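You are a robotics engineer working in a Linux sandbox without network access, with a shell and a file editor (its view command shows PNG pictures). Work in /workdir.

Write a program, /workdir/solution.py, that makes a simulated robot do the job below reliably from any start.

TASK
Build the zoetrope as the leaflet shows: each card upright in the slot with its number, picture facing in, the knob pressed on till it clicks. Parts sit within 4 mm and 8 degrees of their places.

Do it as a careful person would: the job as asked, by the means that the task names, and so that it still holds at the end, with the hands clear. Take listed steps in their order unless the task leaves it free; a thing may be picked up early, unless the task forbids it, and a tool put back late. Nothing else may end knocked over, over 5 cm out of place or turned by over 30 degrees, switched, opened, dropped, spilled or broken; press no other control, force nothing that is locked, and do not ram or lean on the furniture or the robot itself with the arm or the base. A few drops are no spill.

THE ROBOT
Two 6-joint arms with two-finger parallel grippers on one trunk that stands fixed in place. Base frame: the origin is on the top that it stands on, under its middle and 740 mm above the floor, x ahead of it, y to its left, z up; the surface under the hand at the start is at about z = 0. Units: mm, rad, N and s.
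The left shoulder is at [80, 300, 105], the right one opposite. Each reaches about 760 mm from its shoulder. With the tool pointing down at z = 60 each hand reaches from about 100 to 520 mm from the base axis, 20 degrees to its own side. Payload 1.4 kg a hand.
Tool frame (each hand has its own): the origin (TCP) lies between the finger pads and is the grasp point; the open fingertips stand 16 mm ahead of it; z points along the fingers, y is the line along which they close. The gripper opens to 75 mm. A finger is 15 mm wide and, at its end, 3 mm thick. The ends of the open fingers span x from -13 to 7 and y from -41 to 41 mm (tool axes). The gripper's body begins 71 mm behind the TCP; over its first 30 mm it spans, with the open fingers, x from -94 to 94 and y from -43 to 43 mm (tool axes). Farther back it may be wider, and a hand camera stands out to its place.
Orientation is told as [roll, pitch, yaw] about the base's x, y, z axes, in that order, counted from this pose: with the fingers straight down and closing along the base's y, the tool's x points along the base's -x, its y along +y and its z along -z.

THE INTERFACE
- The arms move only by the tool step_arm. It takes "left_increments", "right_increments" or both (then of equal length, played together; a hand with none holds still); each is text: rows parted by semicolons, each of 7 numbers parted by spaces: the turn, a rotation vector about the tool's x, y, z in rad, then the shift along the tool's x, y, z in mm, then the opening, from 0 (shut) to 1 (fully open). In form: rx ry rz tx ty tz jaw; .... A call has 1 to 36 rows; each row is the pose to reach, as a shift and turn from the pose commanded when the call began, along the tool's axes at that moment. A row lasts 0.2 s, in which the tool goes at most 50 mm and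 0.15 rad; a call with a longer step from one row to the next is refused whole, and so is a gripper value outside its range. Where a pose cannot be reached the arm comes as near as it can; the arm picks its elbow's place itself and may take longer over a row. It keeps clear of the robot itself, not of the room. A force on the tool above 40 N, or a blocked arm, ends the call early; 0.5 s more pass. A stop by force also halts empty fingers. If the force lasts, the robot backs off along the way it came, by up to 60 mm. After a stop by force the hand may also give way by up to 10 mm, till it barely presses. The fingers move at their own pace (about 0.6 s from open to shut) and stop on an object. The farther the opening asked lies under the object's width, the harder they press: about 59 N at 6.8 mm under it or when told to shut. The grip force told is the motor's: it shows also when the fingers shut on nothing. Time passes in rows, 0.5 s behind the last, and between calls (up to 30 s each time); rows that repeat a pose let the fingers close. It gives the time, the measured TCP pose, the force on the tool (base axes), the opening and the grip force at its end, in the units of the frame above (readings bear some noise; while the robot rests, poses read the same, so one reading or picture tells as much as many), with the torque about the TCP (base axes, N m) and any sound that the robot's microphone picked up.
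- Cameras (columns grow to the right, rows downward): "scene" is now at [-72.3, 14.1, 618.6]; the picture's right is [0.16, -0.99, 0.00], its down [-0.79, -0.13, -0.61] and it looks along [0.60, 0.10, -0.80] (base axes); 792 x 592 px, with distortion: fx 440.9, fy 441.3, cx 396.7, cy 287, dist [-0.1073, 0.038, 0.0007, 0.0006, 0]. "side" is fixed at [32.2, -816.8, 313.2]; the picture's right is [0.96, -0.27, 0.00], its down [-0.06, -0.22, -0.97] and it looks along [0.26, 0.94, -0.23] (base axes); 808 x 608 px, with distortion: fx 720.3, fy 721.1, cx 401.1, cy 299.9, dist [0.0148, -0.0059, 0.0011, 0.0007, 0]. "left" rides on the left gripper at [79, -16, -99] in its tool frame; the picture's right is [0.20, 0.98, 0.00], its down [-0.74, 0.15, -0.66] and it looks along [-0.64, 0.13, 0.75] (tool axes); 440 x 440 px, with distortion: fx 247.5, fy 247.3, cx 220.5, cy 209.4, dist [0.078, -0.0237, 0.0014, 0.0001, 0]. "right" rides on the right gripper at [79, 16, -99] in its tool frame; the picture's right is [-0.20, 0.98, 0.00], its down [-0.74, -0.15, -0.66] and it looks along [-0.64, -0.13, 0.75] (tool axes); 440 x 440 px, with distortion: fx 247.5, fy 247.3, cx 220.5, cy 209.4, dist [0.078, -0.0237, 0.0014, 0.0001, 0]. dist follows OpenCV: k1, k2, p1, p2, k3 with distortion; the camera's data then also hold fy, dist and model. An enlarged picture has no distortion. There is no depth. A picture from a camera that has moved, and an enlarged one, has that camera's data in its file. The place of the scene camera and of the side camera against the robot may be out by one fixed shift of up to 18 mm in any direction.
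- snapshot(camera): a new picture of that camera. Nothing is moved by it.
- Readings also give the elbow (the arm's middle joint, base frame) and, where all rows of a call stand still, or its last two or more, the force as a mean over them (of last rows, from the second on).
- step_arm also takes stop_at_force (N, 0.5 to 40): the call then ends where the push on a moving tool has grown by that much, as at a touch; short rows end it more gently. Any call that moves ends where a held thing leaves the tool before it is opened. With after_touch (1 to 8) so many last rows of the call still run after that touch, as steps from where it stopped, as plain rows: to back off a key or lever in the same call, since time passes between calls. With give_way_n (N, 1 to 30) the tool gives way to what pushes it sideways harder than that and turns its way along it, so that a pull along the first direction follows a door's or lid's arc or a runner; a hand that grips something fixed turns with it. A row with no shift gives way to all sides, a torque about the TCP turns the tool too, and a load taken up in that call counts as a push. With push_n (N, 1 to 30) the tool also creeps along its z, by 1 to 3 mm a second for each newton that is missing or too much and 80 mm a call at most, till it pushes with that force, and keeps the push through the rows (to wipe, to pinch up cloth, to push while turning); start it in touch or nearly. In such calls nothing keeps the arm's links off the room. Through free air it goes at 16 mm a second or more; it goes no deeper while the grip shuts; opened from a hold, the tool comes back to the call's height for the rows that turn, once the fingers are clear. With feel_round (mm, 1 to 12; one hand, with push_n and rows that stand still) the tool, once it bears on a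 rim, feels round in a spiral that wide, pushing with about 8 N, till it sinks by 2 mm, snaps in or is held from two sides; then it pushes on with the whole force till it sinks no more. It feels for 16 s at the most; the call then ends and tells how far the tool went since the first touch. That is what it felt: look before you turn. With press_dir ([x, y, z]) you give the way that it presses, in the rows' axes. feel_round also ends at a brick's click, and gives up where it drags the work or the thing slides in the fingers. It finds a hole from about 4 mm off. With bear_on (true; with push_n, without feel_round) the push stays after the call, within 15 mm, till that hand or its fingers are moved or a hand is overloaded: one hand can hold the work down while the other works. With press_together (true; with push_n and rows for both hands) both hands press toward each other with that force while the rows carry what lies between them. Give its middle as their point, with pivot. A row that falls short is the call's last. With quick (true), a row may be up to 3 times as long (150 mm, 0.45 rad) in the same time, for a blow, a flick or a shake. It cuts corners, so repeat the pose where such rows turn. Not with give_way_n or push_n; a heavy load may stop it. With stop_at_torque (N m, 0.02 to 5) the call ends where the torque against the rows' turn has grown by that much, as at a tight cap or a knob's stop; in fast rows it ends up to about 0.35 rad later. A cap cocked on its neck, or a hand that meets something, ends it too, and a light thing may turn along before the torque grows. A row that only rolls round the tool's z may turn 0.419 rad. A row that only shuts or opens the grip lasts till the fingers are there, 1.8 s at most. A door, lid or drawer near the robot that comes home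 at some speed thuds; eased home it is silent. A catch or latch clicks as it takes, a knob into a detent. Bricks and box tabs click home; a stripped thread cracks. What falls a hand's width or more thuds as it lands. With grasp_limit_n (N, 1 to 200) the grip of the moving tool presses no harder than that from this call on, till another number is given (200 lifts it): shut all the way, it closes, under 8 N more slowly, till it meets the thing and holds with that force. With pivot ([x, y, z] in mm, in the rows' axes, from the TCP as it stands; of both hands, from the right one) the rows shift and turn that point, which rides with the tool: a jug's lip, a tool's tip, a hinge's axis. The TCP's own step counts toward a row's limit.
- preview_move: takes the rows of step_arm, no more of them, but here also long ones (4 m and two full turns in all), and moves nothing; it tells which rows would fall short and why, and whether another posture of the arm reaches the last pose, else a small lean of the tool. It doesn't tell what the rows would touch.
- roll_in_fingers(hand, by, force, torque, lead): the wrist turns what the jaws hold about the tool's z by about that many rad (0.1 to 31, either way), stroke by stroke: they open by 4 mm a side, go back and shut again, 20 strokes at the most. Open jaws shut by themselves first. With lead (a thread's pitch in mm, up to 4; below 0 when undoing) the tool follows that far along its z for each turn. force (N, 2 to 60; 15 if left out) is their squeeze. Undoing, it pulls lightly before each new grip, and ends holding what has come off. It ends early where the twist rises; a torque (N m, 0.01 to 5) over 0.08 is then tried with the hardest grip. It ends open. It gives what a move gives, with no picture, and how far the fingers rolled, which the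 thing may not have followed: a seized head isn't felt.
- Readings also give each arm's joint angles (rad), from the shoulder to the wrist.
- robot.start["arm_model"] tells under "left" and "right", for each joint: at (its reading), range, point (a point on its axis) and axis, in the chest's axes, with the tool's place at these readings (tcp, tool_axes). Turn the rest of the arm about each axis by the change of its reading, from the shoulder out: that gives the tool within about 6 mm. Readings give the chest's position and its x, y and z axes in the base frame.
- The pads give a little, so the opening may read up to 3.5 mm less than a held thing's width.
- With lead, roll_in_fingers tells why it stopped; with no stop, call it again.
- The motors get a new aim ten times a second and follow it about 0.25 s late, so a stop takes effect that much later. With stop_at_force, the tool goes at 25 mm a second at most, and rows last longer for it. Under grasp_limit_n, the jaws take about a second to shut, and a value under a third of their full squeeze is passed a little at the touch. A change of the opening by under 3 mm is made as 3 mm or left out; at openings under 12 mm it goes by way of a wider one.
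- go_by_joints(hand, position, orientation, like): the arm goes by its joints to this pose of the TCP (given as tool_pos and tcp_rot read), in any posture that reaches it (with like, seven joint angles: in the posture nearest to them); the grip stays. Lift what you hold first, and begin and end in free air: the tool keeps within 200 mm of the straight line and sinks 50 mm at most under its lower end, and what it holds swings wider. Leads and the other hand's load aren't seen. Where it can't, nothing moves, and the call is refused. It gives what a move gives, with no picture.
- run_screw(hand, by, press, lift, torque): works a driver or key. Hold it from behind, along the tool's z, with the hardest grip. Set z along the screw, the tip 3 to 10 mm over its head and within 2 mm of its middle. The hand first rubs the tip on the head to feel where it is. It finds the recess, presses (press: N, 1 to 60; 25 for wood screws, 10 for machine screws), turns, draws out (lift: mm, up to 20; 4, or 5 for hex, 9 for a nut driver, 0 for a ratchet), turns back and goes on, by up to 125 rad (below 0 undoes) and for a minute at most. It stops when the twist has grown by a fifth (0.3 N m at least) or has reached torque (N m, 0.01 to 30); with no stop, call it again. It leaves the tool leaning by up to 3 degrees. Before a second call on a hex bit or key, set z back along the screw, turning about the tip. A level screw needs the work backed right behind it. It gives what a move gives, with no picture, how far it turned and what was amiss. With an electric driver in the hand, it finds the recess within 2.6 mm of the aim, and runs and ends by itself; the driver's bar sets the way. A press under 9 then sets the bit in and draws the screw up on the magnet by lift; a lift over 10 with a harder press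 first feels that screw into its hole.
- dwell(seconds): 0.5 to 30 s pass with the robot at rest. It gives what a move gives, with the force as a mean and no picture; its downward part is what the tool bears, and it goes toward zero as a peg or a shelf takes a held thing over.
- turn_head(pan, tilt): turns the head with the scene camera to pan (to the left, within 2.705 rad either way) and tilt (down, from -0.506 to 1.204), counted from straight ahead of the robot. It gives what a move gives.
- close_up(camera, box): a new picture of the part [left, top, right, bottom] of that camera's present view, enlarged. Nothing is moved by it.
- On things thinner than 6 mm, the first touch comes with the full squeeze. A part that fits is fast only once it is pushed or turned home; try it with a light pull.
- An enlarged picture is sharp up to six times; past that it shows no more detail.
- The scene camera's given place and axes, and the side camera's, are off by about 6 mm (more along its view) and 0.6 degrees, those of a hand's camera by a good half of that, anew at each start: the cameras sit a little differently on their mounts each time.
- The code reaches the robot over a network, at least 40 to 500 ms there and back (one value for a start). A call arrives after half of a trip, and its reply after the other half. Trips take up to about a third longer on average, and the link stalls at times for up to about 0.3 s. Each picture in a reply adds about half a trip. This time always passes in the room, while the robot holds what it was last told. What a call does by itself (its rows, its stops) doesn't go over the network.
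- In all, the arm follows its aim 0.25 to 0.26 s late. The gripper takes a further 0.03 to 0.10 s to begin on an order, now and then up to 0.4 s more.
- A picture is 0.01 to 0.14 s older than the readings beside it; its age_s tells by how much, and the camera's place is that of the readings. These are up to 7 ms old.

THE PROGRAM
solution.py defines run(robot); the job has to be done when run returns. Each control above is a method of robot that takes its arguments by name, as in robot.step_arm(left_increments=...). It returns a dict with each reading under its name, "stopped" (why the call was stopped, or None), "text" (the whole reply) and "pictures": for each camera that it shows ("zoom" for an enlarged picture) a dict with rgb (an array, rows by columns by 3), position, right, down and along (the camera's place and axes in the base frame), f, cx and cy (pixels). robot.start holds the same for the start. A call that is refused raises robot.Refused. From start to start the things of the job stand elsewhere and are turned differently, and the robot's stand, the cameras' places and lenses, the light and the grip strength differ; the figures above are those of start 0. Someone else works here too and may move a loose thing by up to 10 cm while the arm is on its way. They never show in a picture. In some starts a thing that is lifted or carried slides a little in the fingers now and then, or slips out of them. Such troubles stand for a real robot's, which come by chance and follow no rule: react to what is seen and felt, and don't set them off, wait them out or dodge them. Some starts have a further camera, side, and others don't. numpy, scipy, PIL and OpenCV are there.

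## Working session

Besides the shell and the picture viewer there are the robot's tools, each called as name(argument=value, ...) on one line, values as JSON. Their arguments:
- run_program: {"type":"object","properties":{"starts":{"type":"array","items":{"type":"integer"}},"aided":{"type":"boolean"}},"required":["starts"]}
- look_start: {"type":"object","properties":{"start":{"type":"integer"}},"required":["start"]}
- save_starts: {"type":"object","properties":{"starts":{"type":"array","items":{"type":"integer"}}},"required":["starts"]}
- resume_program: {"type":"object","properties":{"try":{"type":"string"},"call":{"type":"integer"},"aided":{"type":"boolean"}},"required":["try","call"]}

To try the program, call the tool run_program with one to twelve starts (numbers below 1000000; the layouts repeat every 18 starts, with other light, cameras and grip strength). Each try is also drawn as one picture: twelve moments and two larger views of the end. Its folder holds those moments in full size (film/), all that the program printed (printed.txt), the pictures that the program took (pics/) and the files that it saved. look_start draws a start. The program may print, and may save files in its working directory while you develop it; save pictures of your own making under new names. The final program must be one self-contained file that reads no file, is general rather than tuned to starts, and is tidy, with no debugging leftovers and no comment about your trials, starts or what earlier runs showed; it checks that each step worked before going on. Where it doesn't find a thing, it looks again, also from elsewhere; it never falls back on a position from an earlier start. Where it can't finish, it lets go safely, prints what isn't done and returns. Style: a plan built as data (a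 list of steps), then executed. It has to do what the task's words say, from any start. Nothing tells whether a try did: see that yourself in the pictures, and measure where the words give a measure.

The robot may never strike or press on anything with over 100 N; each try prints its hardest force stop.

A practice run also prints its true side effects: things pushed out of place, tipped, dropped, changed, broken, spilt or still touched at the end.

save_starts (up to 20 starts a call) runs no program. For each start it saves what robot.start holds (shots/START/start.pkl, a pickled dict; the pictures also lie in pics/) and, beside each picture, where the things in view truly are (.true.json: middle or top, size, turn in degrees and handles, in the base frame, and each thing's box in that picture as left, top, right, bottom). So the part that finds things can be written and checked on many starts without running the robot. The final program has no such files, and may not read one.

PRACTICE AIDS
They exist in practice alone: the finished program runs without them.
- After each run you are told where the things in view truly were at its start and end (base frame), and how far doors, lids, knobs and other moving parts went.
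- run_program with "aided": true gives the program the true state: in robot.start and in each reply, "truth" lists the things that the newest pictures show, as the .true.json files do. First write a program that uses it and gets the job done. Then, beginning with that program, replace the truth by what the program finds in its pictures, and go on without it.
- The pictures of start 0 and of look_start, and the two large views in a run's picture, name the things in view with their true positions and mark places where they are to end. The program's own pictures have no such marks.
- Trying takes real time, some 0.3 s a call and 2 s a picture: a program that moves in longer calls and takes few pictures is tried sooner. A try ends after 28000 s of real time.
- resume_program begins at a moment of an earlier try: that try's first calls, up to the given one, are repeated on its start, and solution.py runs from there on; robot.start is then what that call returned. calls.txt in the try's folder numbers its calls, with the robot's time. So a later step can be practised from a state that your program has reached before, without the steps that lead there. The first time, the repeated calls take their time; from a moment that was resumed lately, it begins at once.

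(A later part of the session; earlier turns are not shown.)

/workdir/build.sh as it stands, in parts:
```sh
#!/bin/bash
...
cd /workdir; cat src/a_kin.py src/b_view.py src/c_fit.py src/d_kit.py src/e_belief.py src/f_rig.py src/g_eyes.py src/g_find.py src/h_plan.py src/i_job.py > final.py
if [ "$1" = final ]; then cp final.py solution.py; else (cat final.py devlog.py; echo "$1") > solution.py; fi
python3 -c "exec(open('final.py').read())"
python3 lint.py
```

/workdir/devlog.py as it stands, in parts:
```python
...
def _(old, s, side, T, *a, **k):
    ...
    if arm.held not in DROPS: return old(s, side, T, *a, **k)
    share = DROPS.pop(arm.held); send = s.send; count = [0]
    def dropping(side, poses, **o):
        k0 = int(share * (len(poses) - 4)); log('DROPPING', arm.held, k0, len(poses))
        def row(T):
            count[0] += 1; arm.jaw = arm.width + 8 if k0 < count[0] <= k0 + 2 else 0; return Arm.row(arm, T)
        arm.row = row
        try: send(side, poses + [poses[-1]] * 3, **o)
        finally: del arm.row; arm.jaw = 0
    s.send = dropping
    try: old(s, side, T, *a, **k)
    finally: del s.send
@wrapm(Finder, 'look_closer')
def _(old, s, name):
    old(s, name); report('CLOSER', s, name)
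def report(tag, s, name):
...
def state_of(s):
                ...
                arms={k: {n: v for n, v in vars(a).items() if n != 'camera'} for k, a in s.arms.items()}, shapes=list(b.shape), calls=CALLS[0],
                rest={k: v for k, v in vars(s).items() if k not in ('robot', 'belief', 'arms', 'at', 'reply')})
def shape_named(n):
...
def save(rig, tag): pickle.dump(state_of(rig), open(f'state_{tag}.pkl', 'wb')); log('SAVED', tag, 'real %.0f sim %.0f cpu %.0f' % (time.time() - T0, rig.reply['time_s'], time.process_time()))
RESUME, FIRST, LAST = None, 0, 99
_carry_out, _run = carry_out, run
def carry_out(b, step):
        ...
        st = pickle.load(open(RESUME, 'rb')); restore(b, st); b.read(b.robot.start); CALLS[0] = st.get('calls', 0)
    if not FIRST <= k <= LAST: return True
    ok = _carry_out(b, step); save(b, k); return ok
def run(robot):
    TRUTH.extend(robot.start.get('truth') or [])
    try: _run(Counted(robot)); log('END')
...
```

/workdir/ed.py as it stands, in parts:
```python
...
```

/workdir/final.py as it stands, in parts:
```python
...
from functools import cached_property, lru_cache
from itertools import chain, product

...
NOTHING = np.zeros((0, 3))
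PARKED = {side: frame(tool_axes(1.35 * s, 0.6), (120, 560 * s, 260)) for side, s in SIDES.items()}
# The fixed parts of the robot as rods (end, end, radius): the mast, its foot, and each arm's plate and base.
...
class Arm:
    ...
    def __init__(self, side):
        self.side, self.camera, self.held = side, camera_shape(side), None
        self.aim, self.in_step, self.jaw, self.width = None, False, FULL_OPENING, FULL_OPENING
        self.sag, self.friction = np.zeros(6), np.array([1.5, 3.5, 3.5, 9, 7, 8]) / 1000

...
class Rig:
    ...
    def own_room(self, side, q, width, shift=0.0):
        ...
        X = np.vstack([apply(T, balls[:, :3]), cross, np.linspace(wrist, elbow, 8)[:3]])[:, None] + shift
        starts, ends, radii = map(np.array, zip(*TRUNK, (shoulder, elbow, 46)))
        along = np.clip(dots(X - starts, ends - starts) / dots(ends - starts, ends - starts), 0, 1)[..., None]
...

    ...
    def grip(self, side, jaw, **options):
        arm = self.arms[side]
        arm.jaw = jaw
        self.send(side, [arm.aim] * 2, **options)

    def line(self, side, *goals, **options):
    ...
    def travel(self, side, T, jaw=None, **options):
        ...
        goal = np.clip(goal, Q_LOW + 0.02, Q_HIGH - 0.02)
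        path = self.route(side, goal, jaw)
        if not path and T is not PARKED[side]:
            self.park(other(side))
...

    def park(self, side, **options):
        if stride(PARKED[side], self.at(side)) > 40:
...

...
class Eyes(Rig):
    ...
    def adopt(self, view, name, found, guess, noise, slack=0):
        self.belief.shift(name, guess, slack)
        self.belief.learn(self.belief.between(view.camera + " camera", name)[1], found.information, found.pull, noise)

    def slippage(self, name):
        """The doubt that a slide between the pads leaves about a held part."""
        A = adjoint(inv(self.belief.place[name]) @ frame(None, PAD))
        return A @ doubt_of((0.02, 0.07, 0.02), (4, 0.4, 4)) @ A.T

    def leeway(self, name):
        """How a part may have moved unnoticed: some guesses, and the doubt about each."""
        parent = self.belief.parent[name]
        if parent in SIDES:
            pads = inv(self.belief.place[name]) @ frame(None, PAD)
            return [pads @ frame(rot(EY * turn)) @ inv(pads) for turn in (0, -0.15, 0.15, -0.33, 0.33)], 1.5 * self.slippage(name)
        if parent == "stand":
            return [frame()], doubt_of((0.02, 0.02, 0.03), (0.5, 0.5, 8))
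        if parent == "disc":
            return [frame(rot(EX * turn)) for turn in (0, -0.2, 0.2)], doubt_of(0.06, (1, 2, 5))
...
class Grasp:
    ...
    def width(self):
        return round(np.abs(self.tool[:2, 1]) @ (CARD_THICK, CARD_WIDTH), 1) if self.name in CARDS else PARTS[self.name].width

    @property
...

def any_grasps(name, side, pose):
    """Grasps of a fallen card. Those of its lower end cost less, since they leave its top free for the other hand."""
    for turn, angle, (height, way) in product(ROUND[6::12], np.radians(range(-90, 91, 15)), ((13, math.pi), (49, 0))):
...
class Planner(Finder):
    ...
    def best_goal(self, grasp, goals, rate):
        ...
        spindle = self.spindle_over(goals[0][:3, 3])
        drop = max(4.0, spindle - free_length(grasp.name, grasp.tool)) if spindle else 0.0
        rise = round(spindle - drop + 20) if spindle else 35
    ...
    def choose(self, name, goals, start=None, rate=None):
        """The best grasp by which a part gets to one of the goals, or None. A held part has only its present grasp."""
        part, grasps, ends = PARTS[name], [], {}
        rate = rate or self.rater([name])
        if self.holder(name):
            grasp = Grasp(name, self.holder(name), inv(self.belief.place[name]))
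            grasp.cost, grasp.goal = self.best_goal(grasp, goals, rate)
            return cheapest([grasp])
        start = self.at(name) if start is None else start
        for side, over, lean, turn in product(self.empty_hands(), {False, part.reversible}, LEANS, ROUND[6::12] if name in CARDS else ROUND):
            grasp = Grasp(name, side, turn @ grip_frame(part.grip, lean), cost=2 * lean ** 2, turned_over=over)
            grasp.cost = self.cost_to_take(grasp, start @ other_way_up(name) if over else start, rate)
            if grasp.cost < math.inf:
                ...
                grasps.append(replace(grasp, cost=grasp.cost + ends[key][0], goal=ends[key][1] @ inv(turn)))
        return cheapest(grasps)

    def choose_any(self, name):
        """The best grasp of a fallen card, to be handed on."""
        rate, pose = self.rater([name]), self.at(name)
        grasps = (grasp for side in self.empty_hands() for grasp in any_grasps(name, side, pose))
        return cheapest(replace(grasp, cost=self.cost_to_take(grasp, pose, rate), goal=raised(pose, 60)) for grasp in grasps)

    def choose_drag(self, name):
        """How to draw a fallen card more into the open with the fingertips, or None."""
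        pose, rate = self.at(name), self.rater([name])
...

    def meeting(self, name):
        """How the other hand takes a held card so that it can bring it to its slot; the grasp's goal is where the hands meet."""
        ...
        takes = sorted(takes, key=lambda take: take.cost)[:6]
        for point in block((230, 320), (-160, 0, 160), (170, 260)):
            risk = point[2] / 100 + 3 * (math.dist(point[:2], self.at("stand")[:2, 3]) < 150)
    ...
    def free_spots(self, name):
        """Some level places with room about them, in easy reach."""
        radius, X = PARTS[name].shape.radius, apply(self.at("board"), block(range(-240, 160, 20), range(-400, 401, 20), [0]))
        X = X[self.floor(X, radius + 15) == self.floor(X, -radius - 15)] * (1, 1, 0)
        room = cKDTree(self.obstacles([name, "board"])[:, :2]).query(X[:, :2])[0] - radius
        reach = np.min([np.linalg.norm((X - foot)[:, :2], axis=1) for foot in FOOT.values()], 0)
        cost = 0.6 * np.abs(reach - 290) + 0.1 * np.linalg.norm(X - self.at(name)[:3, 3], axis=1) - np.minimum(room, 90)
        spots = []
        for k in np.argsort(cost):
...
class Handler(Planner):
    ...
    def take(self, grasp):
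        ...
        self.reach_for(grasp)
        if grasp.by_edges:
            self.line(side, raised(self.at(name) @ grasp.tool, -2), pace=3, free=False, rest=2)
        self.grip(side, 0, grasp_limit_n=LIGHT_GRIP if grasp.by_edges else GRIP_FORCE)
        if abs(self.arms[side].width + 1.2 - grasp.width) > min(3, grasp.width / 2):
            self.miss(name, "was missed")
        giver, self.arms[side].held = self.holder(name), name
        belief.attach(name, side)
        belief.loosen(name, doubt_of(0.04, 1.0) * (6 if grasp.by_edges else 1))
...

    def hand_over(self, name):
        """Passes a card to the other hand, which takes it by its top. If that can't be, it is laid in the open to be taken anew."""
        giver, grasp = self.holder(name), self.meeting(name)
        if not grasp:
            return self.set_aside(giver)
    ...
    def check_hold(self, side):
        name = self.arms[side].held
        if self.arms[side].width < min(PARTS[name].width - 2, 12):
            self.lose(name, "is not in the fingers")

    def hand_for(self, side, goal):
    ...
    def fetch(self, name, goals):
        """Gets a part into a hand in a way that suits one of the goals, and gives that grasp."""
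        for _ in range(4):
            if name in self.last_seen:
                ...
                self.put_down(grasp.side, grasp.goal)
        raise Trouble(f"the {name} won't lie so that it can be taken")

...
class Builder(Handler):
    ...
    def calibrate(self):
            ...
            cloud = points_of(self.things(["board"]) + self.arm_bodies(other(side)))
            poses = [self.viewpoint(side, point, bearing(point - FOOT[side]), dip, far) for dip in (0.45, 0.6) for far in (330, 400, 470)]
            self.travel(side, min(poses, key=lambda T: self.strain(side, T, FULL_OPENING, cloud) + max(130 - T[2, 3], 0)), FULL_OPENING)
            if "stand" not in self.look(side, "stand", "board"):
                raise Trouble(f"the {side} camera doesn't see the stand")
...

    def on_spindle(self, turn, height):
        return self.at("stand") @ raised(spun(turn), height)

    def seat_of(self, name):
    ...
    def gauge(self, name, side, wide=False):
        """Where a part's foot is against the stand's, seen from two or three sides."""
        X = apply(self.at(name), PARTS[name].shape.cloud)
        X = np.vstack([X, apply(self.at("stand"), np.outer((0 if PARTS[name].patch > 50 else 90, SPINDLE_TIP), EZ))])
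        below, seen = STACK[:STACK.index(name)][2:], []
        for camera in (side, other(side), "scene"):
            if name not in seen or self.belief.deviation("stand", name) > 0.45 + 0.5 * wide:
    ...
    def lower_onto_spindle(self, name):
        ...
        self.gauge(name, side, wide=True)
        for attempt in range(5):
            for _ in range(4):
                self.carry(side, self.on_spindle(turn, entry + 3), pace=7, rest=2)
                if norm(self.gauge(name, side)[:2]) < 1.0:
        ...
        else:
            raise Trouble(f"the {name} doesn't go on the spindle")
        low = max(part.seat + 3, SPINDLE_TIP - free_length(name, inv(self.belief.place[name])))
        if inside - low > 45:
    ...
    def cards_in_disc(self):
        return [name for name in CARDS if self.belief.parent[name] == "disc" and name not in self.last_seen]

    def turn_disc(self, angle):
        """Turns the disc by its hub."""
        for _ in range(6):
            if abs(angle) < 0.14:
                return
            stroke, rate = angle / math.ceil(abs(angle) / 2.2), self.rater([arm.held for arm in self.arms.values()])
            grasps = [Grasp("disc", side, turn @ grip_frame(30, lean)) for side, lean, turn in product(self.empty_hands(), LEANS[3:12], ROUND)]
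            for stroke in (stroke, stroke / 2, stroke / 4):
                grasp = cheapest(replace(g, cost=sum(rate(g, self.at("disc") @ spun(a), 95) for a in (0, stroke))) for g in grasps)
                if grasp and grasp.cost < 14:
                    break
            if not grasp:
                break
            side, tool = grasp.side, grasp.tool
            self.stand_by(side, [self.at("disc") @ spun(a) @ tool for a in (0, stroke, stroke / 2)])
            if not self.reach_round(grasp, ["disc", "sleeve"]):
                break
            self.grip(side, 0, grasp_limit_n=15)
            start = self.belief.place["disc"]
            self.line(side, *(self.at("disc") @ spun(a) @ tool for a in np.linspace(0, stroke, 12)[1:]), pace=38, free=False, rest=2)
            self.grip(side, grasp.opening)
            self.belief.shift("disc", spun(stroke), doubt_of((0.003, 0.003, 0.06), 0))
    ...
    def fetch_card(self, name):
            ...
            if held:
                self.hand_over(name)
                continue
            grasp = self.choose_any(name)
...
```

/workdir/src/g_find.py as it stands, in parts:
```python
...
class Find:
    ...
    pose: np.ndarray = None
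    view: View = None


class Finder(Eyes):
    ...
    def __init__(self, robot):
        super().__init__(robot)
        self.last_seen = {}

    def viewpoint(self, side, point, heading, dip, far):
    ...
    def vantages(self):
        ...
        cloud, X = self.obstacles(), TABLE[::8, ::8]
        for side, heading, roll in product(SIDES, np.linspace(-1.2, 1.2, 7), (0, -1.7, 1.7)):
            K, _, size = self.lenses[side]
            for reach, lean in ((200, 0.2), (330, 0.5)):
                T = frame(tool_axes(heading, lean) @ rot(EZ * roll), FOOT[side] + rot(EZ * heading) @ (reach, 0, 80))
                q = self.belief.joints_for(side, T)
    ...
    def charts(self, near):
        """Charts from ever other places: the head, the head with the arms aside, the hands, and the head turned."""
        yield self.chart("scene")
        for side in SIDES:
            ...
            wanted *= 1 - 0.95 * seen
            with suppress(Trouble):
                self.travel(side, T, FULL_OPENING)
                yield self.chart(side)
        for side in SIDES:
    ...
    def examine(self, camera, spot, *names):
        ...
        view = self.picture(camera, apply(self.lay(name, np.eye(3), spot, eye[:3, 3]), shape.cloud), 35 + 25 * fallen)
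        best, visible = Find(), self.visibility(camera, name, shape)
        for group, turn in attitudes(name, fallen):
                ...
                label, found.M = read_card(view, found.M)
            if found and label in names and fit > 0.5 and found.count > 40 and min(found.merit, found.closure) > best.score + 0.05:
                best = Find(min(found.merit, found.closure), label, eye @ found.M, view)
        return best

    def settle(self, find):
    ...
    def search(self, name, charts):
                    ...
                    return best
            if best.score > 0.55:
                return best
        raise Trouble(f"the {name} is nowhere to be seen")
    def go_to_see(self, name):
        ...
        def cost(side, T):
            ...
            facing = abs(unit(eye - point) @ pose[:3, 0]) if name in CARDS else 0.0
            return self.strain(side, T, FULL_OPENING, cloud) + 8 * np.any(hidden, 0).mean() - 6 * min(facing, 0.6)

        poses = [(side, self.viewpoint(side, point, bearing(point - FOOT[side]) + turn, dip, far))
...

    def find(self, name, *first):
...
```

View /workdir/v/m.png

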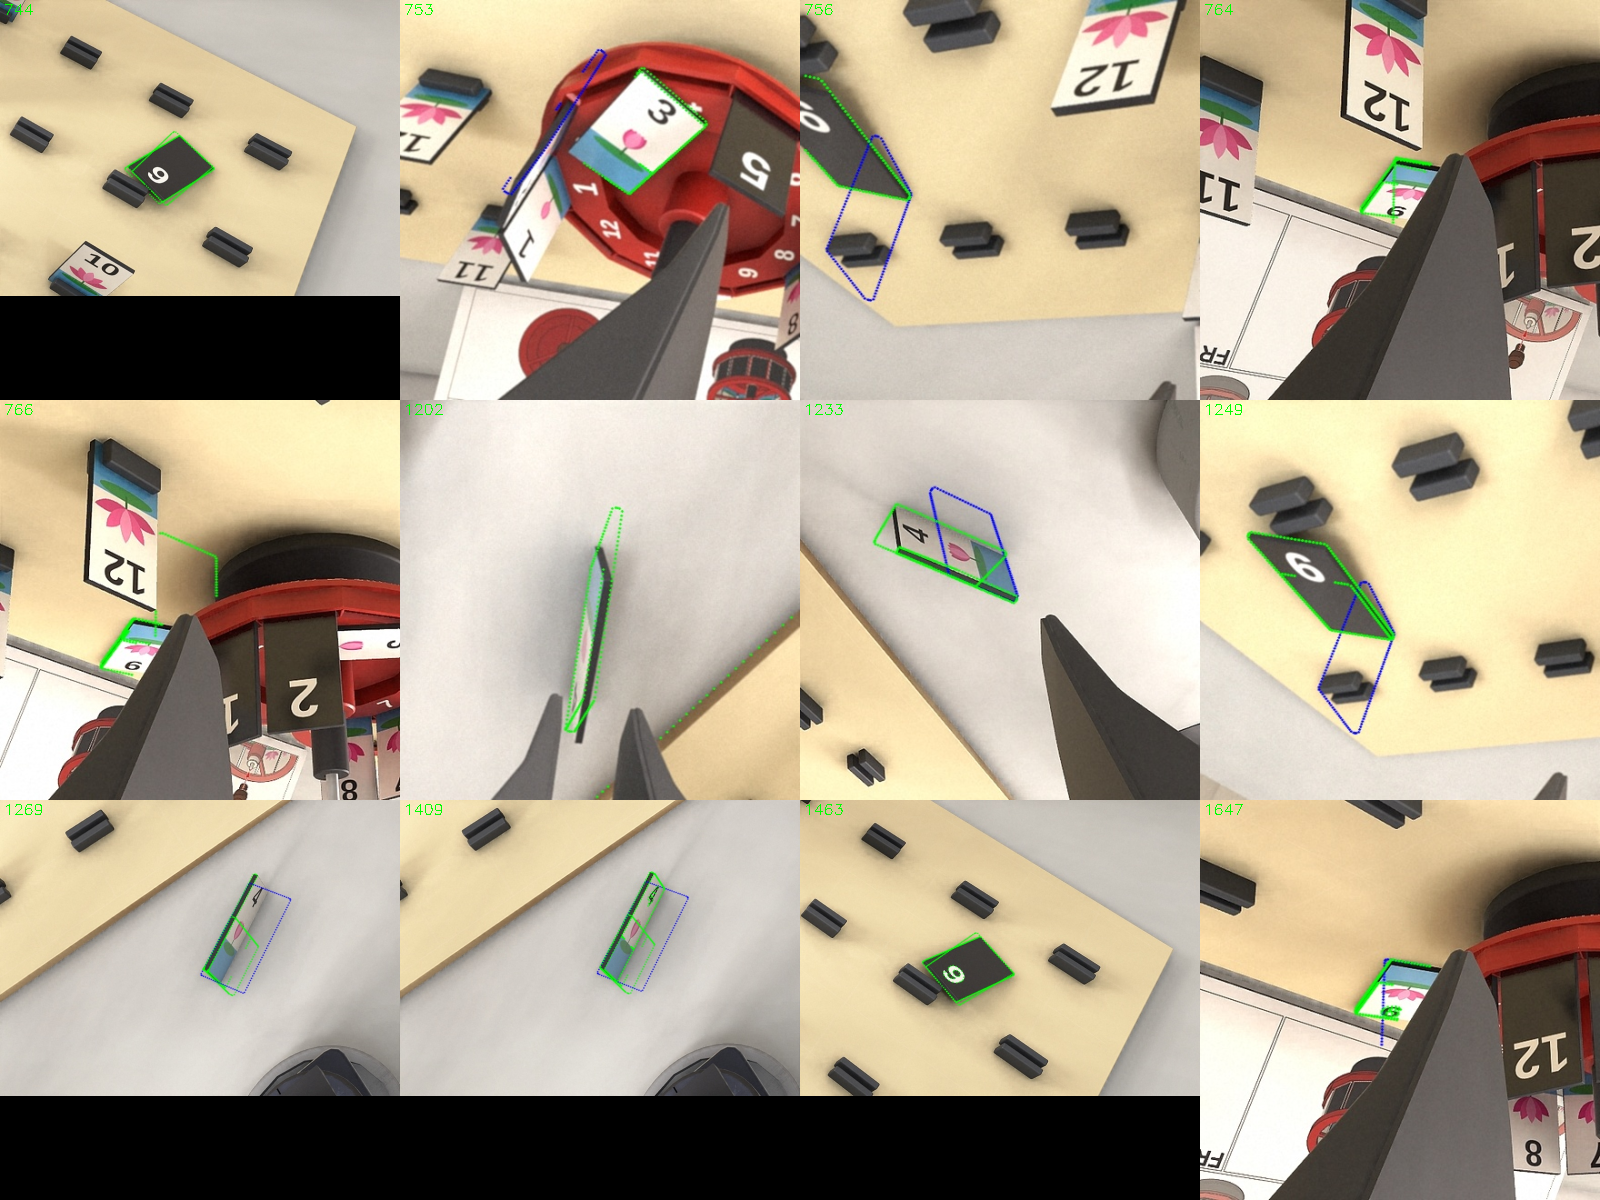

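```bash
cd /workdir && cat > e1.py <<'E'
from ed import *
# 1: knob by the stem, general hand-over
sub('h_plan', '''        return round(np.abs(self.tool[:2, 1]) @ (CARD_THICK, CARD_WIDTH), 1) if self.name in CARDS else PARTS[self.name].width
''', '''        if self.name in CARDS:
            return round(np.abs(self.tool[:2, 1]) @ (CARD_THICK, CARD_WIDTH), 1)
        return STEM if self.name == "knob" and self.tool[2, 2] > 0.7 else PARTS[self.name].width
''')
sub('h_plan', '''def any_grasps(name, side, pose):
''', '''def stem_grasps(side):
    """Grasps of the knob that leave its head free for the other hand."""
    return [Grasp("knob", side, turn @ grip_frame(3, math.pi + lean), cost=2 * lean ** 2) for turn, lean in product(ROUND, LEANS[:10])]


def card_grasps(name, side, pose):
''')
between('h_plan', '''    def choose_any(self, name):''', '''    def choose_drag''', '''    def choose_any(self, name):
        """The best grasp of a fallen card or an upturned knob, to be handed on."""
        rate, pose, grasps = self.rater([name]), self.at(name), []
        for side in self.empty_hands():
            grasps += card_grasps(name, side, pose) if name in CARDS else stem_grasps(side) * (name == "knob")
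        return cheapest(replace(grasp, cost=self.cost_to_take(grasp, pose, rate), goal=raised(pose, 60)) for grasp in grasps)

''')
sub('h_plan', '''def stem_grasps(side):''', '''def plain_grasps(name, side):
    """The grasps by which a part can be built in, each with its turn about the part's axis and its lean."""
    for lean, turn in product(LEANS, ROUND[6::12] if name in CARDS else ROUND):
        yield Grasp(name, side, turn @ grip_frame(PARTS[name].grip, lean), cost=2 * lean ** 2), turn, lean


def stem_grasps(side):''')
between('h_plan', '''        for side, over, lean, turn in product(self.empty_hands(), {False''', '''        return cheapest(grasps)''',
'''        for side, over in product(self.empty_hands(), {False, PARTS[name].reversible}):
            for grasp, turn, lean in plain_grasps(name, side):
                cost = self.cost_to_take(grasp, start @ other_way_up(name) if over else start, rate)
                if cost < math.inf:
                    key = (side, lean) if len(goals) == len(ROUND) else len(ends)
                    if key not in ends:
                        onward, goal = self.best_goal(grasp, goals, rate)
                        ends[key] = (onward, goal @ turn)
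                    grasps.append(replace(grasp, cost=cost + ends[key][0], goal=ends[key][1] @ inv(turn), turned_over=over))
''')
sub('h_plan', '''        part, grasps, ends = PARTS[name], [], {}
        rate = rate or self.rater([name])
''', '''        rate, grasps, ends = rate or self.rater([name]), [], {}
''')
between('h_plan', '''    def meeting(self, name):''', '''        for point in block((230''', '''    def meeting(self, name, cases):
        """How the other hand takes a held part to bring it to a goal in one of the cases; the grasp's goal is where the hands meet."""
        giver, rate = self.holder(name), self.rater([name])
        given, taker = Grasp(name, giver, inv(self.belief.place[name])), other(giver)
        fingers, takes, options = points_of((given.tool, shape) for shape in (hand_shape(given.opening), self.arms[giver].camera)), [], []
        for take, _, _ in plain_grasps(name, taker):
            apart = gap([(take.tool, hand_shape(take.opening)), (take.tool, self.arms[taker].camera)], fingers)
            if apart > 8:
                takes.append(replace(take, cost=min(self.best_goal(take, goals, onward)[0] for goals, _, onward in cases) + 30 / apart))
        takes = sorted(takes, key=lambda take: take.cost)[:12]
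''')
sub('i_job', '''    def hand_over(self, name):
        """Passes a card to the other hand, which takes it by its top. If that can't be, it is laid in the open to be taken anew."""
        giver, grasp = self.holder(name), self.meeting(name)
''', '''    def hand_over(self, name, cases):
        """Passes a part to the other hand, which takes it by its top. If that can't be, it is laid in the open to be taken anew."""
        giver, grasp = self.holder(name), self.meeting(name, cases)
''')
sub('i_job', '''                self.hand_over(name)
''', '''                self.hand_over(name, self.turnings(name))
''')
between('i_job', '''            if self.holder(name):
                self.set_aside(self.holder(name))''', '''        raise Trouble(f"the {name} won't lie''', '''            if self.holder(name):
                self.hand_over(name, [(goals, None, self.rater([name]))])
                continue
            grasp = self.detour(name, goals)
            self.pick(name, grasp or self.choose_any(name))
            if grasp:
                self.put_down(grasp.side, grasp.goal)
''')
sub('i_job', '''        """Gets a part into a hand in a way that suits one of the goals, and gives that grasp."""
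        for _ in range(4):''', '''        """Gets a part into a hand in a way that suits one of the goals, and gives that grasp."""
        for _ in range(5):''')
# 2: near hands first; other vantages in each search
sub('g_find', '''        """Charts from ever other places: the head, the head with the arms aside, the hands, and the head turned."""
''', '''        """Charts from ever other places: a hand that is near, the head, the head with the arms aside, the hands, the head turned."""
        for side in self.empty_hands():
            if math.dist(self.at(side)[:3, 3], near) < 200 and self.last_seen:
                yield self.chart(side)
''')
sub('g_find', '''        for side, heading, roll in product(SIDES, np.linspace(-1.2, 1.2, 7), (0, -1.7, 1.7)):
            K, _, size = self.lenses[side]
            for reach, lean in ((200, 0.2), (330, 0.5)):
''', '''        for side, heading, roll in product(SIDES, np.linspace(-1.2, 1.2, 7) + next(self.variation), (0, -1.7, 1.7)):
            K, _, size = self.lenses[side]
            for reach, lean in ((200, 0.2), (330, 0.5), (400, 0.3)):
''')
sub('g_find', '''        self.last_seen = {}
''', '''        self.last_seen, self.variation = {}, cycle((0, 0.13, -0.13))
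''')
sub('a_kin', 'import chain, product', 'import chain, cycle, product')
# 3
sub('f_rig', '''frame(tool_axes(1.35 * s, 0.6), (120, 560 * s, 260))''', '''frame(tool_axes(1.35 * s, 0.6), (134, 630 * s, 240))''')
sub('f_rig', '''zip(*TRUNK, (shoulder, elbow, 46)))''', '''zip(*TRUNK, (shoulder, elbow, 46), (FOOT[other(side)], FOOT[other(side)] + UPPER * EZ, 85)))''')
sub('f_rig', '''        path = self.route(side, goal, jaw)
        if not path and''', '''        if self.arms[other(side)].held is None and gap(self.arm_bodies(side, goal), points_of(self.arm_bodies(other(side)))) < 35:
            self.park(other(side))
        path = self.route(side, goal, jaw)
        if not path and''')
sub('f_rig', '''    def park(self, side, **options):''', '''    def travel_to_best(self, poses, cost):
        """Takes an open hand to the cheapest of some (hand, pose). Gives that hand."""
        costs = [cost(*pose) for pose in poses]
        if min(costs, default=math.inf) == math.inf:
            raise Trouble("there is no room for a hand to look from")
        side, T = poses[np.argmin(costs)]
        self.travel(side, T, FULL_OPENING)
        return side

    def park(self, side, **options):''')
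between('g_find', '''        poses = [(side, self.viewpoint(side, point, bearing(point - FOOT[side]) + turn, dip, far))''', '''    def find(self''',
'''        ways = product(self.empty_hands(), np.linspace(-1.8, 1.8, 7), (0.5, 0.7, 1.0, 1.3), (250, 310, 380))
        return self.travel_to_best([(side, self.viewpoint(side, point, bearing(point - FOOT[side]) + turn, *rest)) for side, turn, *rest in ways], cost)

    def look_closer(self, name):
        """Makes sure from close by of how a fallen part lies. False if it isn't made out there."""
        side, shape = self.go_to_see(name), self.belief.shape.pop(name)
        self.take_bearings(side)
        find = self.examine(side, apply(self.at(name), shape.middle), name)
        self.belief.shape[name] = shape
        if not self.sight(find.view or self.view_of(side, name), name, max(0.6, find.score - 0.08)) and find.score > 0.5:
            self.settle(find)
            self.look("scene", name)

''')
sub('g_find', '''+ 8 * np.any(hidden, 0).mean() - 6 * min(facing, 0.6)''', '''+ 8 * np.any(hidden, 0).mean() - 6 * min(facing, 0.6) + math.dist(eye, point) / 100''')
between('i_job', '''            poses = [self.viewpoint(side, point, bearing(point - FOOT[side]), dip''', '''            if "stand" not in self.look(side''',
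'''            poses = [(side, self.viewpoint(side, point, bearing(point - FOOT[side]), *way)) for way in product((0.45, 0.6), (330, 400, 470))]
            self.travel_to_best(poses, lambda hand, T: self.strain(hand, T, FULL_OPENING, cloud) + max(130 - T[2, 3], 0))
''')
# 4
sub('h_plan', '''        reach = np.min([np.linalg.norm((X - foot)[:, :2], axis=1) for foot in FOOT.values()], 0)
        cost = 0.6 * np.abs(reach - 290) + 0.1''', '''        reach = np.min([np.linalg.norm((X - foot)[:, :2], axis=1) for foot in FOOT.values()], 0)
        cost = 0.6 * np.abs(reach - 290) + 0.8 * (230 - X[:, 0]).clip(0) + 0.1''')
# 5
between('i_job', '''        if grasp.by_edges:
            self.line(side, raised(self.at(name) @ grasp.tool, -2)''', '''        if abs(self.arms[side].width + 1.2''', '''        for press in (2, 0.5, -1):
            if grasp.by_edges:
                self.line(side, raised(self.at(name) @ grasp.tool, -press), pace=3, free=False, rest=2)
            self.grip(side, 0, grasp_limit_n=LIGHT_GRIP if grasp.by_edges else GRIP_FORCE)
            if self.arms[side].width < grasp.width + 0.5:
                break
''')
sub('i_job', '''        giver, self.arms[side].held = self.holder(name), name
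''', '''        giver, self.arms[side].held, self.arms[side].held_width = self.holder(name), name, grasp.width
''')
sub('i_job', '''        name = self.arms[side].held
        if self.arms[side].width < min(PARTS[name].width - 2, 12):
            self.lose(name, "is not in the fingers")
''', '''        arm = self.arms[side]
        if arm.width < 0.6 * arm.held_width - 0.8:
            self.lose(arm.held, "is not in the fingers")
''')
sub('f_rig', '''        self.side, self.camera, self.held = side, camera_shape(side), None
''', '''        self.side, self.camera, self.held, self.held_width = side, camera_shape(side), None, 0.0
''')
# 6
sub('i_job', '''        return [name for name in CARDS if self.belief.parent[name] == "disc" and name not in self.last_seen]
''', '''        off = {name: inv(SLOTS[name]) @ self.belief.place[name] for name in CARDS if self.belief.parent[name] == "disc"}
        return [name for name, T in off.items() if name not in self.last_seen and T.diagonal().min() > 0.75 and norm(T[:3, 3]) < 15]
''')
# 7
sub('g_eyes', '''found.information, found.pull, noise)

''', '''found.information, found.pull, noise)
        if name in PARTS and self.belief.parent[name] in ("board", "disc"):
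            self.keep_above_ground(name)

    def keep_above_ground(self, name):
        """Corrects a belief by which a part reaches into what it lies on."""
        cloud, T = PARTS[name].shape.cloud, self.at(name)
        depth = self.floor(apply(T, cloud), -6) - apply(T, cloud)[:, 2]
        if self.belief.parent[name] == "disc":
            x, y, z = apply(self.belief.place[name], cloud).T
            depth = np.where((np.abs(np.hypot(x, y) - NUMBER_RADIUS) < 5) & (z > 0), DISC_TOP - z, depth)
        if depth.max() > 1:
            rate = np.concatenate([np.cross(cloud[depth.argmax()], T[2, :3]), T[2, :3]])
            self.belief.learn(self.belief.between(self.belief.parent[name], name)[1], 4 * np.outer(rate, rate), 4 * rate * depth.max(), 0)

''')
# 9
sub('i_job', '''    def on_spindle(self, turn, height):
        return self.at("stand") @ raised(spun(turn), height)
''', '''    def on_spindle(self, turn, height, aside=0.0):
        return self.at("stand") @ frame(rot(EZ * turn), EZ * height + aside)
''')
sub('i_job', '''        X = apply(self.at(name), PARTS[name].shape.cloud)
        X = np.vstack([X, apply(self.at("stand"), np.outer((0 if PARTS[name].patch > 50 else 90, SPINDLE_TIP), EZ))])
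        below, seen = STACK[:STACK.index(name)][2:], []
''', '''        X = apply(self.at(name), PARTS[name].shape.cloud * ((0.4, 0.4, 1) if name == "ring" else 1))
        X = np.vstack([X, apply(self.at("stand"), np.outer((0 if name == "disc" else 90, SPINDLE_TIP), EZ))])
        below, seen = STACK[2 - (wide and name == "ring"):STACK.index(name)], []
''')
between('i_job', '''        for attempt in range(5):
            for _ in range(4):
                self.carry(side, self.on_spindle''', '''        else:
            raise Trouble(f"the {name} doesn't go on the spindle")''', '''        inside, aside = max(entry - 10, part.seat + 3), np.zeros(3)
        for attempt in range(5):
            for _ in range(4):
                self.carry(side, self.on_spindle(turn, entry + 3, aside), pace=7, rest=2)
                if norm((self.gauge(name, side) - aside)[:2]) < 1.0:
                    break
            self.carry(side, self.on_spindle(turn, inside, aside), pace=3.5, free=False, rest=1 + 2 * bool(attempt), press=min(attempt, 2) * 1.5)
            off = self.gauge(name, side)
            if off[2] < max(entry - 5, inside + 3):
                break
            aside = -1.5 * unit(off * (1, 1, 0)) if attempt == 1 else rot(EZ * 2 * math.pi / 3) @ aside
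''')
# devlog
between('devlog.py', '''    share = DROPS.pop(arm.held)''', '''@wrapm(Finder, 'look_closer')''', '''    share = DROPS.pop(arm.held); send = s.send
    def dropping(hand, poses, **o):
        if hand != side: return send(hand, poses, **o)
        k0 = max(1, min(30, int(share * (len(poses) - 4)))); log('DROPPING', arm.held, k0, len(poses)); count = [0]
        def row(T):
            count[0] += 1; arm.jaw = arm.width + 8 if k0 < count[0] <= k0 + 2 else 0; return Arm.row(arm, T)
        arm.row = row
        try: send(side, poses[:k0 + 3] + [poses[:k0 + 3][-1]] * 3, **o)
        finally: del arm.row; arm.jaw = 0
        raise Trouble('dropped on purpose')
    s.send = dropping
    try: old(s, side, T, *a, **k)
    finally: del s.send
''')
sub('devlog.py', '''def _(old, s, name):
    t = time.process_time(); g = old(s, name);''', '''def _(old, s, name, cases):
    t = time.process_time(); g = old(s, name, cases);''')
E
python3 e1.py; ./build.sh ""
```

```text
2458 lines; longest 152
```

```bash
cd /workdir && cat > e1.py <<'E'
from ed import *
between('f_rig', '''        if self.arms[other(side)].held is None and gap''', '''        if not path and''', '''        crowded = not self.arms[other(side)].held and gap(self.arm_bodies(side, goal), points_of(self.arm_bodies(other(side)))) < 35
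        path = not crowded and self.route(side, goal, jaw)
''')
between('g_find', '''    def look_closer(self, name):''', '''    def find(self''', '''    def examine_closely(self, name):
        """Looks afresh, and from close by, at the place where a part is thought to be."""
        side = self.go_to_see(name)
        del self.belief.shape[name]
        self.take_bearings(side)
        return self.examine(side, apply(self.at(name), PARTS[name].shape.middle), name)

    def look_closer(self, name):
        """Makes sure of how a fallen part lies."""
        find, self.belief.shape[name] = self.examine_closely(name), PARTS[name].shape
        if not self.sight(find.view, name, max(0.6, find.score - 0.08)) and find.score > 0.5:
            self.settle(find)
            self.look("scene", name)

''')
sub('g_find', '''    view: View = None
''', '''    view: View = None
    unread: bool = False        # a card's outline whose number can't be made out
''')
sub('g_find', '''best, visible = Find(), self''', '''best, visible = Find(view=view), self''')
between('g_find', '''            if found and label in names and fit''', '''        return best
''', '''            score = min(found.merit, found.closure) if found and fit > 0.5 and found.count > 40 else 0.0
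            if label in names and score > best.score + 0.05:
                best = Find(score, label, eye @ found.M, view)
            elif label is None and fallen and score > max(0.75, 3 * best.score) and found.count > 85:
                best = Find(score / 3, name, eye @ found.M, view, unread=True)
''')
sub('g_find', '''            if best.score > 0.55:
''', '''            if best.unread:
                self.settle(best)
                with suppress(Trouble):
                    best = self.examine_closely(name)
                self.belief.shape.pop(name, None)
            if best.score > 0.55:
''')
sub('i_job', '''            self.go_to_see(name)
            askew''', '''            with suppress(Trouble):
                self.go_to_see(name)
            askew''')
sub('devlog.py', '''('robot', 'belief', 'arms', 'at', 'reply')''', '''('robot', 'belief', 'arms', 'at', 'reply', 'variation')''')
sub('off.py', '''    return s
def load''', '''    s.variation = cycle((0, 0.13))
    return s
def load''')
E
python3 e1.py; ./build.sh ""; cat > t72.py <<'E'
from off import *
s=from_state(pickle.load(open('runs/023_start10/state_22.pkl','rb')))
for side in SIDES: s.belief.joints[side]=inverse(side,PARKED[side])
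T=s.lay('knob',rot(EX*math.pi),np.array([146,344,10.]),np.array([146,344,1000.]))
s.belief.put('knob','board',inv(s.at('board'))@T,shape=PARTS['knob'].shape)
goals=[s.on_spindle(bearing(t[:3,0]),130.5) for t in ROUND]
t=time.time(); print(s.choose('knob',goals),time.time()-t)
t=time.time(); print(s.detour('knob',goals),time.time()-t, s.free_spots('knob'), s.free_spots('card 2'))
t=time.time(); g=s.choose_any('knob'); print(g.side,g.cost,g.width,math.degrees(tilt(g.tool)),s.belief.joints_for(g.side,T@g.tool),time.time()-t)
s.arms[g.side].held='knob'; s.belief.put('knob',g.side,inv(g.tool))
t=time.time(); print(s.choose('knob',goals),time.time()-t)
m=s.meeting('knob',[(goals,None,s.rater(['knob']))]); print(m.side,m.cost,show(m.goal),180-math.degrees(tilt(m.tool)),s.belief.joints_for(m.side,m.goal@m.tool),s.belief.joints_for(g.side,m.goal@g.tool),time.time()-t)
print(len(list(s.vantages())))
E
python3 t72.py
```

```text
2471 lines; longest 152
None 0.020090341567993164
None 0.8721575736999512 [array([264.7, 509.1,   0. ]), array([363.1, 407.5,   0. ]), array([364.7, 507.5,   0. ]), array([165.6, 570.6,   0. ])] [array([265. , 529.1,   0. ]), array([383.4, 427.2,   0. ]), array([365. , 527.5,   0. ]), array([302.4, 368.4,   0. ])]
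left 3.9471859139486116 13.9 20.00000000000001 [ 0.8 -0.1  2.4  1.2 -0.1  0.3] 0.1625041961669922
None 0.0036199092864990234
right 10.645039542526998 [ 323.9 -167.7  169. ] r[ 88.8 -50.8 116.7] 74.99999999999999 [-0.  -0.2  2.   0.8  0.6 -0.7] [-0.9  0.3  2.1 -0.7 -0.1  0.9] 1.3390021324157715
118
```

```bash
cd /workdir && grep "PICK knob" runs/0{19,20,21,23}_start{0,5,6,41,43,45}/log.txt 2>/dev/null | cut -c1-220; grep -A60 "PICK knob" runs/023_start6/log.txt | grep -v "  see" | cut -c1-170 | tail -40
```

```text
runs/020_start41/log.txt:587 PICK knob left  cost 5.7 lean 25 at [179.  133.8   1.1] q [-1.  -0.4  2.5  0.7  0.3  0.8] to [352.7  25.7 141.2] [-0.7  0.3  1.3  1.1 -0.  -0. ]
runs/020_start43/log.txt:670 PICK knob left  cost 10.5 lean 30 at [179.1 286.8  -0.2] q [-0.7  0.1  2.4  1.2  0.3 -0.6] to [373.   76.6 139.9] [-0.3  0.2  1.6  1.2 -0.5  1.8]
runs/020_start45/log.txt:588 PICK knob left  cost 5.2 lean 30 at [208.2 101.6  11.1] q [-1.  -0.3  2.5  0.5  0.2  0.5] to [363.1  34.3 140.4] [-0.7  0.2  1.5  0.9 -0.  -0. ]
runs/023_start0/log.txt:1059 PICK knob left  cost 4.9 lean 30 at [252.2  87.8  11. ] q [-0.9 -0.2  2.4  0.5  0.2  0.4] to [357.7  33.3 141.3] [-0.7  0.2  1.5  0.9 -0.   0. ]
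runs/023_start6/log.txt:723 PICK knob right  cost 5.9 lean 45 at [ 113.3 -152.5    7.2] q [ 0.9  0.2  2.2  1.1  0.2 -0.4] to [ 361.6 -175.   141.4] [ 0.4 -0.3  2.1  0.6 -0.1 -0.2]
723 PICK knob right  cost 5.9 lean 45 at [ 113.3 -152.5    7.2] q [ 0.9  0.2  2.2  1.1  0.2 -0.4] to [ 361.6 -175.   141.4] [ 0.4 -0.3  2.1  0.6 -0.1 -0.2]
724  drive left by [-130.5  458.5   50.7] short [-0.6  0.1  0.3] dq [ 2.9 -1.1 -0.  -0.6 -3.  -6.8] F [-0.6, -1.2, -2.6] w 74.4 7.5s
725  drive right by [-225.7   33.2 -112.4] short [ 1.   0.4 -0.5] dq [-2.   1.2 -1.1 -2.7 -1.7 -2.5] F [-1.4, -1.3, 1.2] w 40.0 4.1s
727  drive right by [ -1.2   1.3 -42.4] short [0.7 0.7 0.3] dq [-1.  -0.9 -2.1 -0.4  0.3 -2.5] F [-1.1, 0.1, 1.4] w 40.0 2.5s
729  grip right 0 -> 23.2 32.6
730  drive right by [ 0.3 -0.2 30. ] short [0.  1.1 1.1] dq [ 3.4 -6.8 -1.6 -0.6  0.6 -1.1] F [0.0, 1.0, -2.1] w 23.2 3.6s
731  in hand [-0.2  0.2  1.6] r[ 0.4  0.2 -0.1]
732  drive right by [227.2 -31.1 141.7] short [-0.9  3.6  0.9] dq [ 5.5 -0.2 -2.  -1.4 10.6 -3.4] F [-1.7, -1.0, -1.8] w 23.2 11.6s
733  drive left by [ 128.8 -460.6  -48.3] short [0.6 0.2 0.2] dq [ 2.3 -0.4 -0.  -0.8 -1.5 -4. ] F [-3.5, 1.3, -3.3] w 74.4 14.4s
735  rel knob [  0.2  -4.1 158.3] r[-1.2  0.7  0. ] 0.33
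736  drive right by [ -0.6   3.5 -15.1] short [ 0.9 -0.6  0.5] dq [-2.3  0.4 -0.7 -2.3 -1.  -0.5] F [1.4, 1.0, 1.3] w 23.2 3.9s
738  rel knob [ -0.3  -0.8 142.5] r[-0.2  0.1  0. ] 0.26
739  drive right by [ 0.2  0.7 -8.9] short [0.3 0.8 0.2] dq [ 0.5  0.7  0.1 -3.   2.2 -0.8] F [3.0, 2.7, 1.8] w 23.2 7.1s
741  rel knob [ -0.2  -0.  133.3] r[-0.1  0.   0. ] 0.24
742  drive right by [ 0.2 -0.1  0.2] short [-0.3  0.8 -0.3] dq [ 3.3  0.3  1.  -1.2 -0.9  1.1] F [2.2, 1.9, 2.0] w 23.2 12.4s
742  rel knob [  0.3  -0.8 133.8] r[0.1 0.  0. ] 0.41
743 TEXT heard: snap ['stopped', 'text', 'heard', 'pictures']
743  drive right by [-0.   0.  -3.3] short [-0.2  0.3  0.8] dq [ 1.1 -1.1 -1.7  1.8 -0.8 -3.5] F [-3.2, 0.1, 10.1] w 23.2 19.3s
744  drive right by [-0.2  0.3  0.8] short [-0.4 -0.5 -0.4] dq [ 0.4 -2.2  3.  -0.5 -3.1 -3.1] F [-3.9, -1.1, -2.3] w 23.2 15.6s
745  grip right 36.2 -> 36.0 0.0
746  drive right by [ 0.3 -0.1 30. ] short [-0.7  0.5  0.3] dq [ 4.  -3.1  1.8 -0.4 -3.7 -1.1] F [-2.6, -1.1, -4.0] w 36.0 1.3s
```

```bash
cd /workdir && cat > e1.py <<'E'
from ed import *
sub('h_plan', '''        drop = max(4.0, spindle''', '''        if spindle and grasp.name == "knob" and grasp.tool[2, 2] > -0.55:
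            return math.inf, goals[0]       # too slanted to press with
        drop = max(4.0, spindle''')
between('h_plan', '''        reach = np.min([np.linalg.norm((X - foot)''', '''        spots = []''', '''        reach = {side: np.linalg.norm((X - foot)[:, :2], axis=1) for side, foot in FOOT.items()}
        near, far = reach.get(self.holder(name), np.minimum(*reach.values())), np.maximum(*reach.values())
        cost = 0.6 * np.abs(near - 290) + 0.4 * (far - 420).clip(0) + 0.6 * (230 - X[:, 0]).clip(0) - np.minimum(room, 90)
''')
sub('h_plan', '''with room about them, in easy reach."""''', '''with room about them, in easy reach of one hand and if it can be of both."""''')
between('i_job', '''        for _ in range(5):
            if name in self.last_seen:''', '''        raise Trouble(f"the {name} won't lie''', '''        for _ in range(6):
            if name in self.last_seen:
                self.find(name)
            side, grasp = self.holder(name), self.choose(name, goals)
            if grasp:
                if not side:
                    self.pick(name, grasp)
                return grasp
            if not side:
                grasp = self.detour(name, goals)
                self.pick(name, grasp or self.choose_any(name))
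                if grasp:
                    self.put_down(grasp.side, grasp.goal)
            elif self.arms[side].held_width == STEM:
                places = [goals] + [self.lying_at(name, spot) for spot in self.free_spots(name)]
                self.hand_over(name, [(place, None, self.rater([name])) for place in places])
            else:
                self.set_aside(side)
''')
E
python3 e1.py; ./build.sh ""; sed -i "s/m=s.meeting('knob',\[(goals,None,s.rater(\['knob'\]))\])/print(s.free_spots('knob'));m=s.meeting('knob',[(p,None,s.rater(['knob'])) for p in [goals]+[s.lying_at('knob',x) for x in s.free_spots('knob')]])/" t72.py; cat >> t72.py <<'E'
s.arms[g.side].held=None; s.arms[m.side].held='knob'; s.belief.put('knob',m.side,inv(m.tool))
print(s.choose('knob',goals))
for x in s.free_spots('knob'):
    c=s.choose('knob',s.lying_at('knob',x)); print(x,c and c.cost)
for run in ('023_start0','023_start6','023_start13','023_start10'):
  for k in (4,7,15):
    s=from_state(pickle.load(open(f'runs/{run}/state_{k}.pkl','rb')))
    print(run,k,np.array(s.free_spots('card 12' if k>4 else 'disc'))[:,:2].round().tolist())
E
python3 t72.py
```

```text
2477 lines; longest 152
None 0.019877195358276367
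None 0.8680369853973389 [array([156.1, -29.3,   0. ]), array([157.7,  70.7,   0. ]), array([295.1, -91.5,   0. ]), array([298.6, 128.5,   0. ])] [array([116.8,  11.3,   0. ]), array([135.2, -89. ,   0. ]), array([138.3, 111. ,   0. ]), array([342.8, 387.8,   0. ])]
left 3.9471859139486116 13.9 20.00000000000001 [ 0.8 -0.1  2.4  1.2 -0.1  0.3] 0.15874576568603516
None 0.0004127025604248047
[array([157.1,  30.7,   0. ]), array([298.6, 128.5,   0. ]), array([135.5, -69. ,   0. ]), array([158.7, 130.7,   0. ])]
right 11.423719281638027 [234.3  -7.5 258.9] r[ 53.7 -93.9 143.4] 45.0 [ 0.5 -0.6  2.4 -0.1  0.8 -1.2] [-1.  -0.6  2.4 -0.1 -0.1  0.1] 2.1760125160217285
118
None
[156.1 -29.3   0. ] 2.7487841193355464
[295.1 -91.5   0. ] 2.1798754962228193
[137.7  71.    0. ] 2.5210329542708303
[ 154.5 -129.3    0. ] 4.1322002187501585Traceback (most recent call last):
  File "/workdir/t72.py", line 21, in <module>
    print(run,k,np.array(s.free_spots('card 12' if k>4 else 'disc'))[:,:2].round().tolist())
                ~~~~~~~~~~~~~~~~~~~~~~~~~~~~~~~~~~~~~~~~~~~~~~~~~~~~^^^^^^
IndexError: too many indices for array: array is 1-dimensional, but 2 were indexed
```

```bash
cd /workdir && cat > e1.py <<'E'
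from ed import *
sub('h_plan', '''        X = X[self.floor(X, radius + 15) == self.floor(X, -radius - 15)] * (1, 1, 0)
''', '''        uneven = self.floor(X, radius + 15) != self.floor(X, -radius - 15)
''')
sub('h_plan', '''+ 0.6 * (230 - X[:, 0]).clip(0) - np''', '''+ (230 - X[:, 0]).clip(0) + 300 * uneven - np''')
E
python3 e1.py; ./build.sh ""; python3 t72.py | tail -18
```

```text
2477 lines; longest 152
118
None
[156.1 -29.3  10.8] 2.7487841193355464
[295.1 -91.5  10.7] 2.1798754962228193
[157.7  70.7  10.8] 2.3038857076598
[297.4  48.5  10.7] 1.807029897231917
023_start0 4 [[162.0, -31.0], [300.0, 429.0], [241.0, 349.0], [142.0, -131.0]]
023_start0 7 [[138.0, -30.0], [295.0, 371.0], [137.0, 70.0], [296.0, 251.0]]
023_start0 15 [[139.0, -29.0], [296.0, 372.0], [138.0, 71.0], [297.0, 252.0]]
023_start6 4 [[243.0, 171.0], [183.0, 91.0], [323.0, 231.0], [143.0, 191.0]]
023_start6 7 [[267.0, 128.0], [146.0, 29.0], [367.0, 167.0], [147.0, 129.0]]
023_start6 15 [[267.0, 126.0], [146.0, 28.0], [368.0, 165.0], [147.0, 128.0]]
023_start13 4 [[235.0, 361.0], [114.0, -59.0], [235.0, 261.0], [94.0, -159.0]]
023_start13 7 [[255.0, 322.0], [254.0, 202.0], [94.0, -18.0], [355.0, 302.0]]
023_start13 15 [[254.0, 320.0], [253.0, 200.0], [90.0, -18.0], [354.0, 299.0]]
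023_start10 4 [[124.0, 12.0], [143.0, -88.0], [145.0, 112.0], [230.0, 571.0]]
023_start10 7 [[141.0, -27.0], [142.0, 73.0], [140.0, -127.0], [266.0, 531.0]]
023_start10 15 [[140.0, 132.0], [266.0, 530.0], [136.0, -128.0], [141.0, 232.0]]
```

```bash
cd /workdir && python3 - <<'E'
from ed import *
sub('devlog.py', "RESUME, FIRST, LAST = None, 0, 99", "RESUME, FIRST, LAST, SKIP = None, 0, 99, ()")
sub('devlog.py', "if not FIRST <= k <= LAST: return True", "if not FIRST <= k <= LAST or k in SKIP: return True")
sub('devlog.py', "    TRUTH.extend(", "    log('CWD', os.getcwd()); TRUTH.extend(")
E
./build.sh "SKIP=[*range(8,21),24]"
```

```text
2477 lines; longest 152
```

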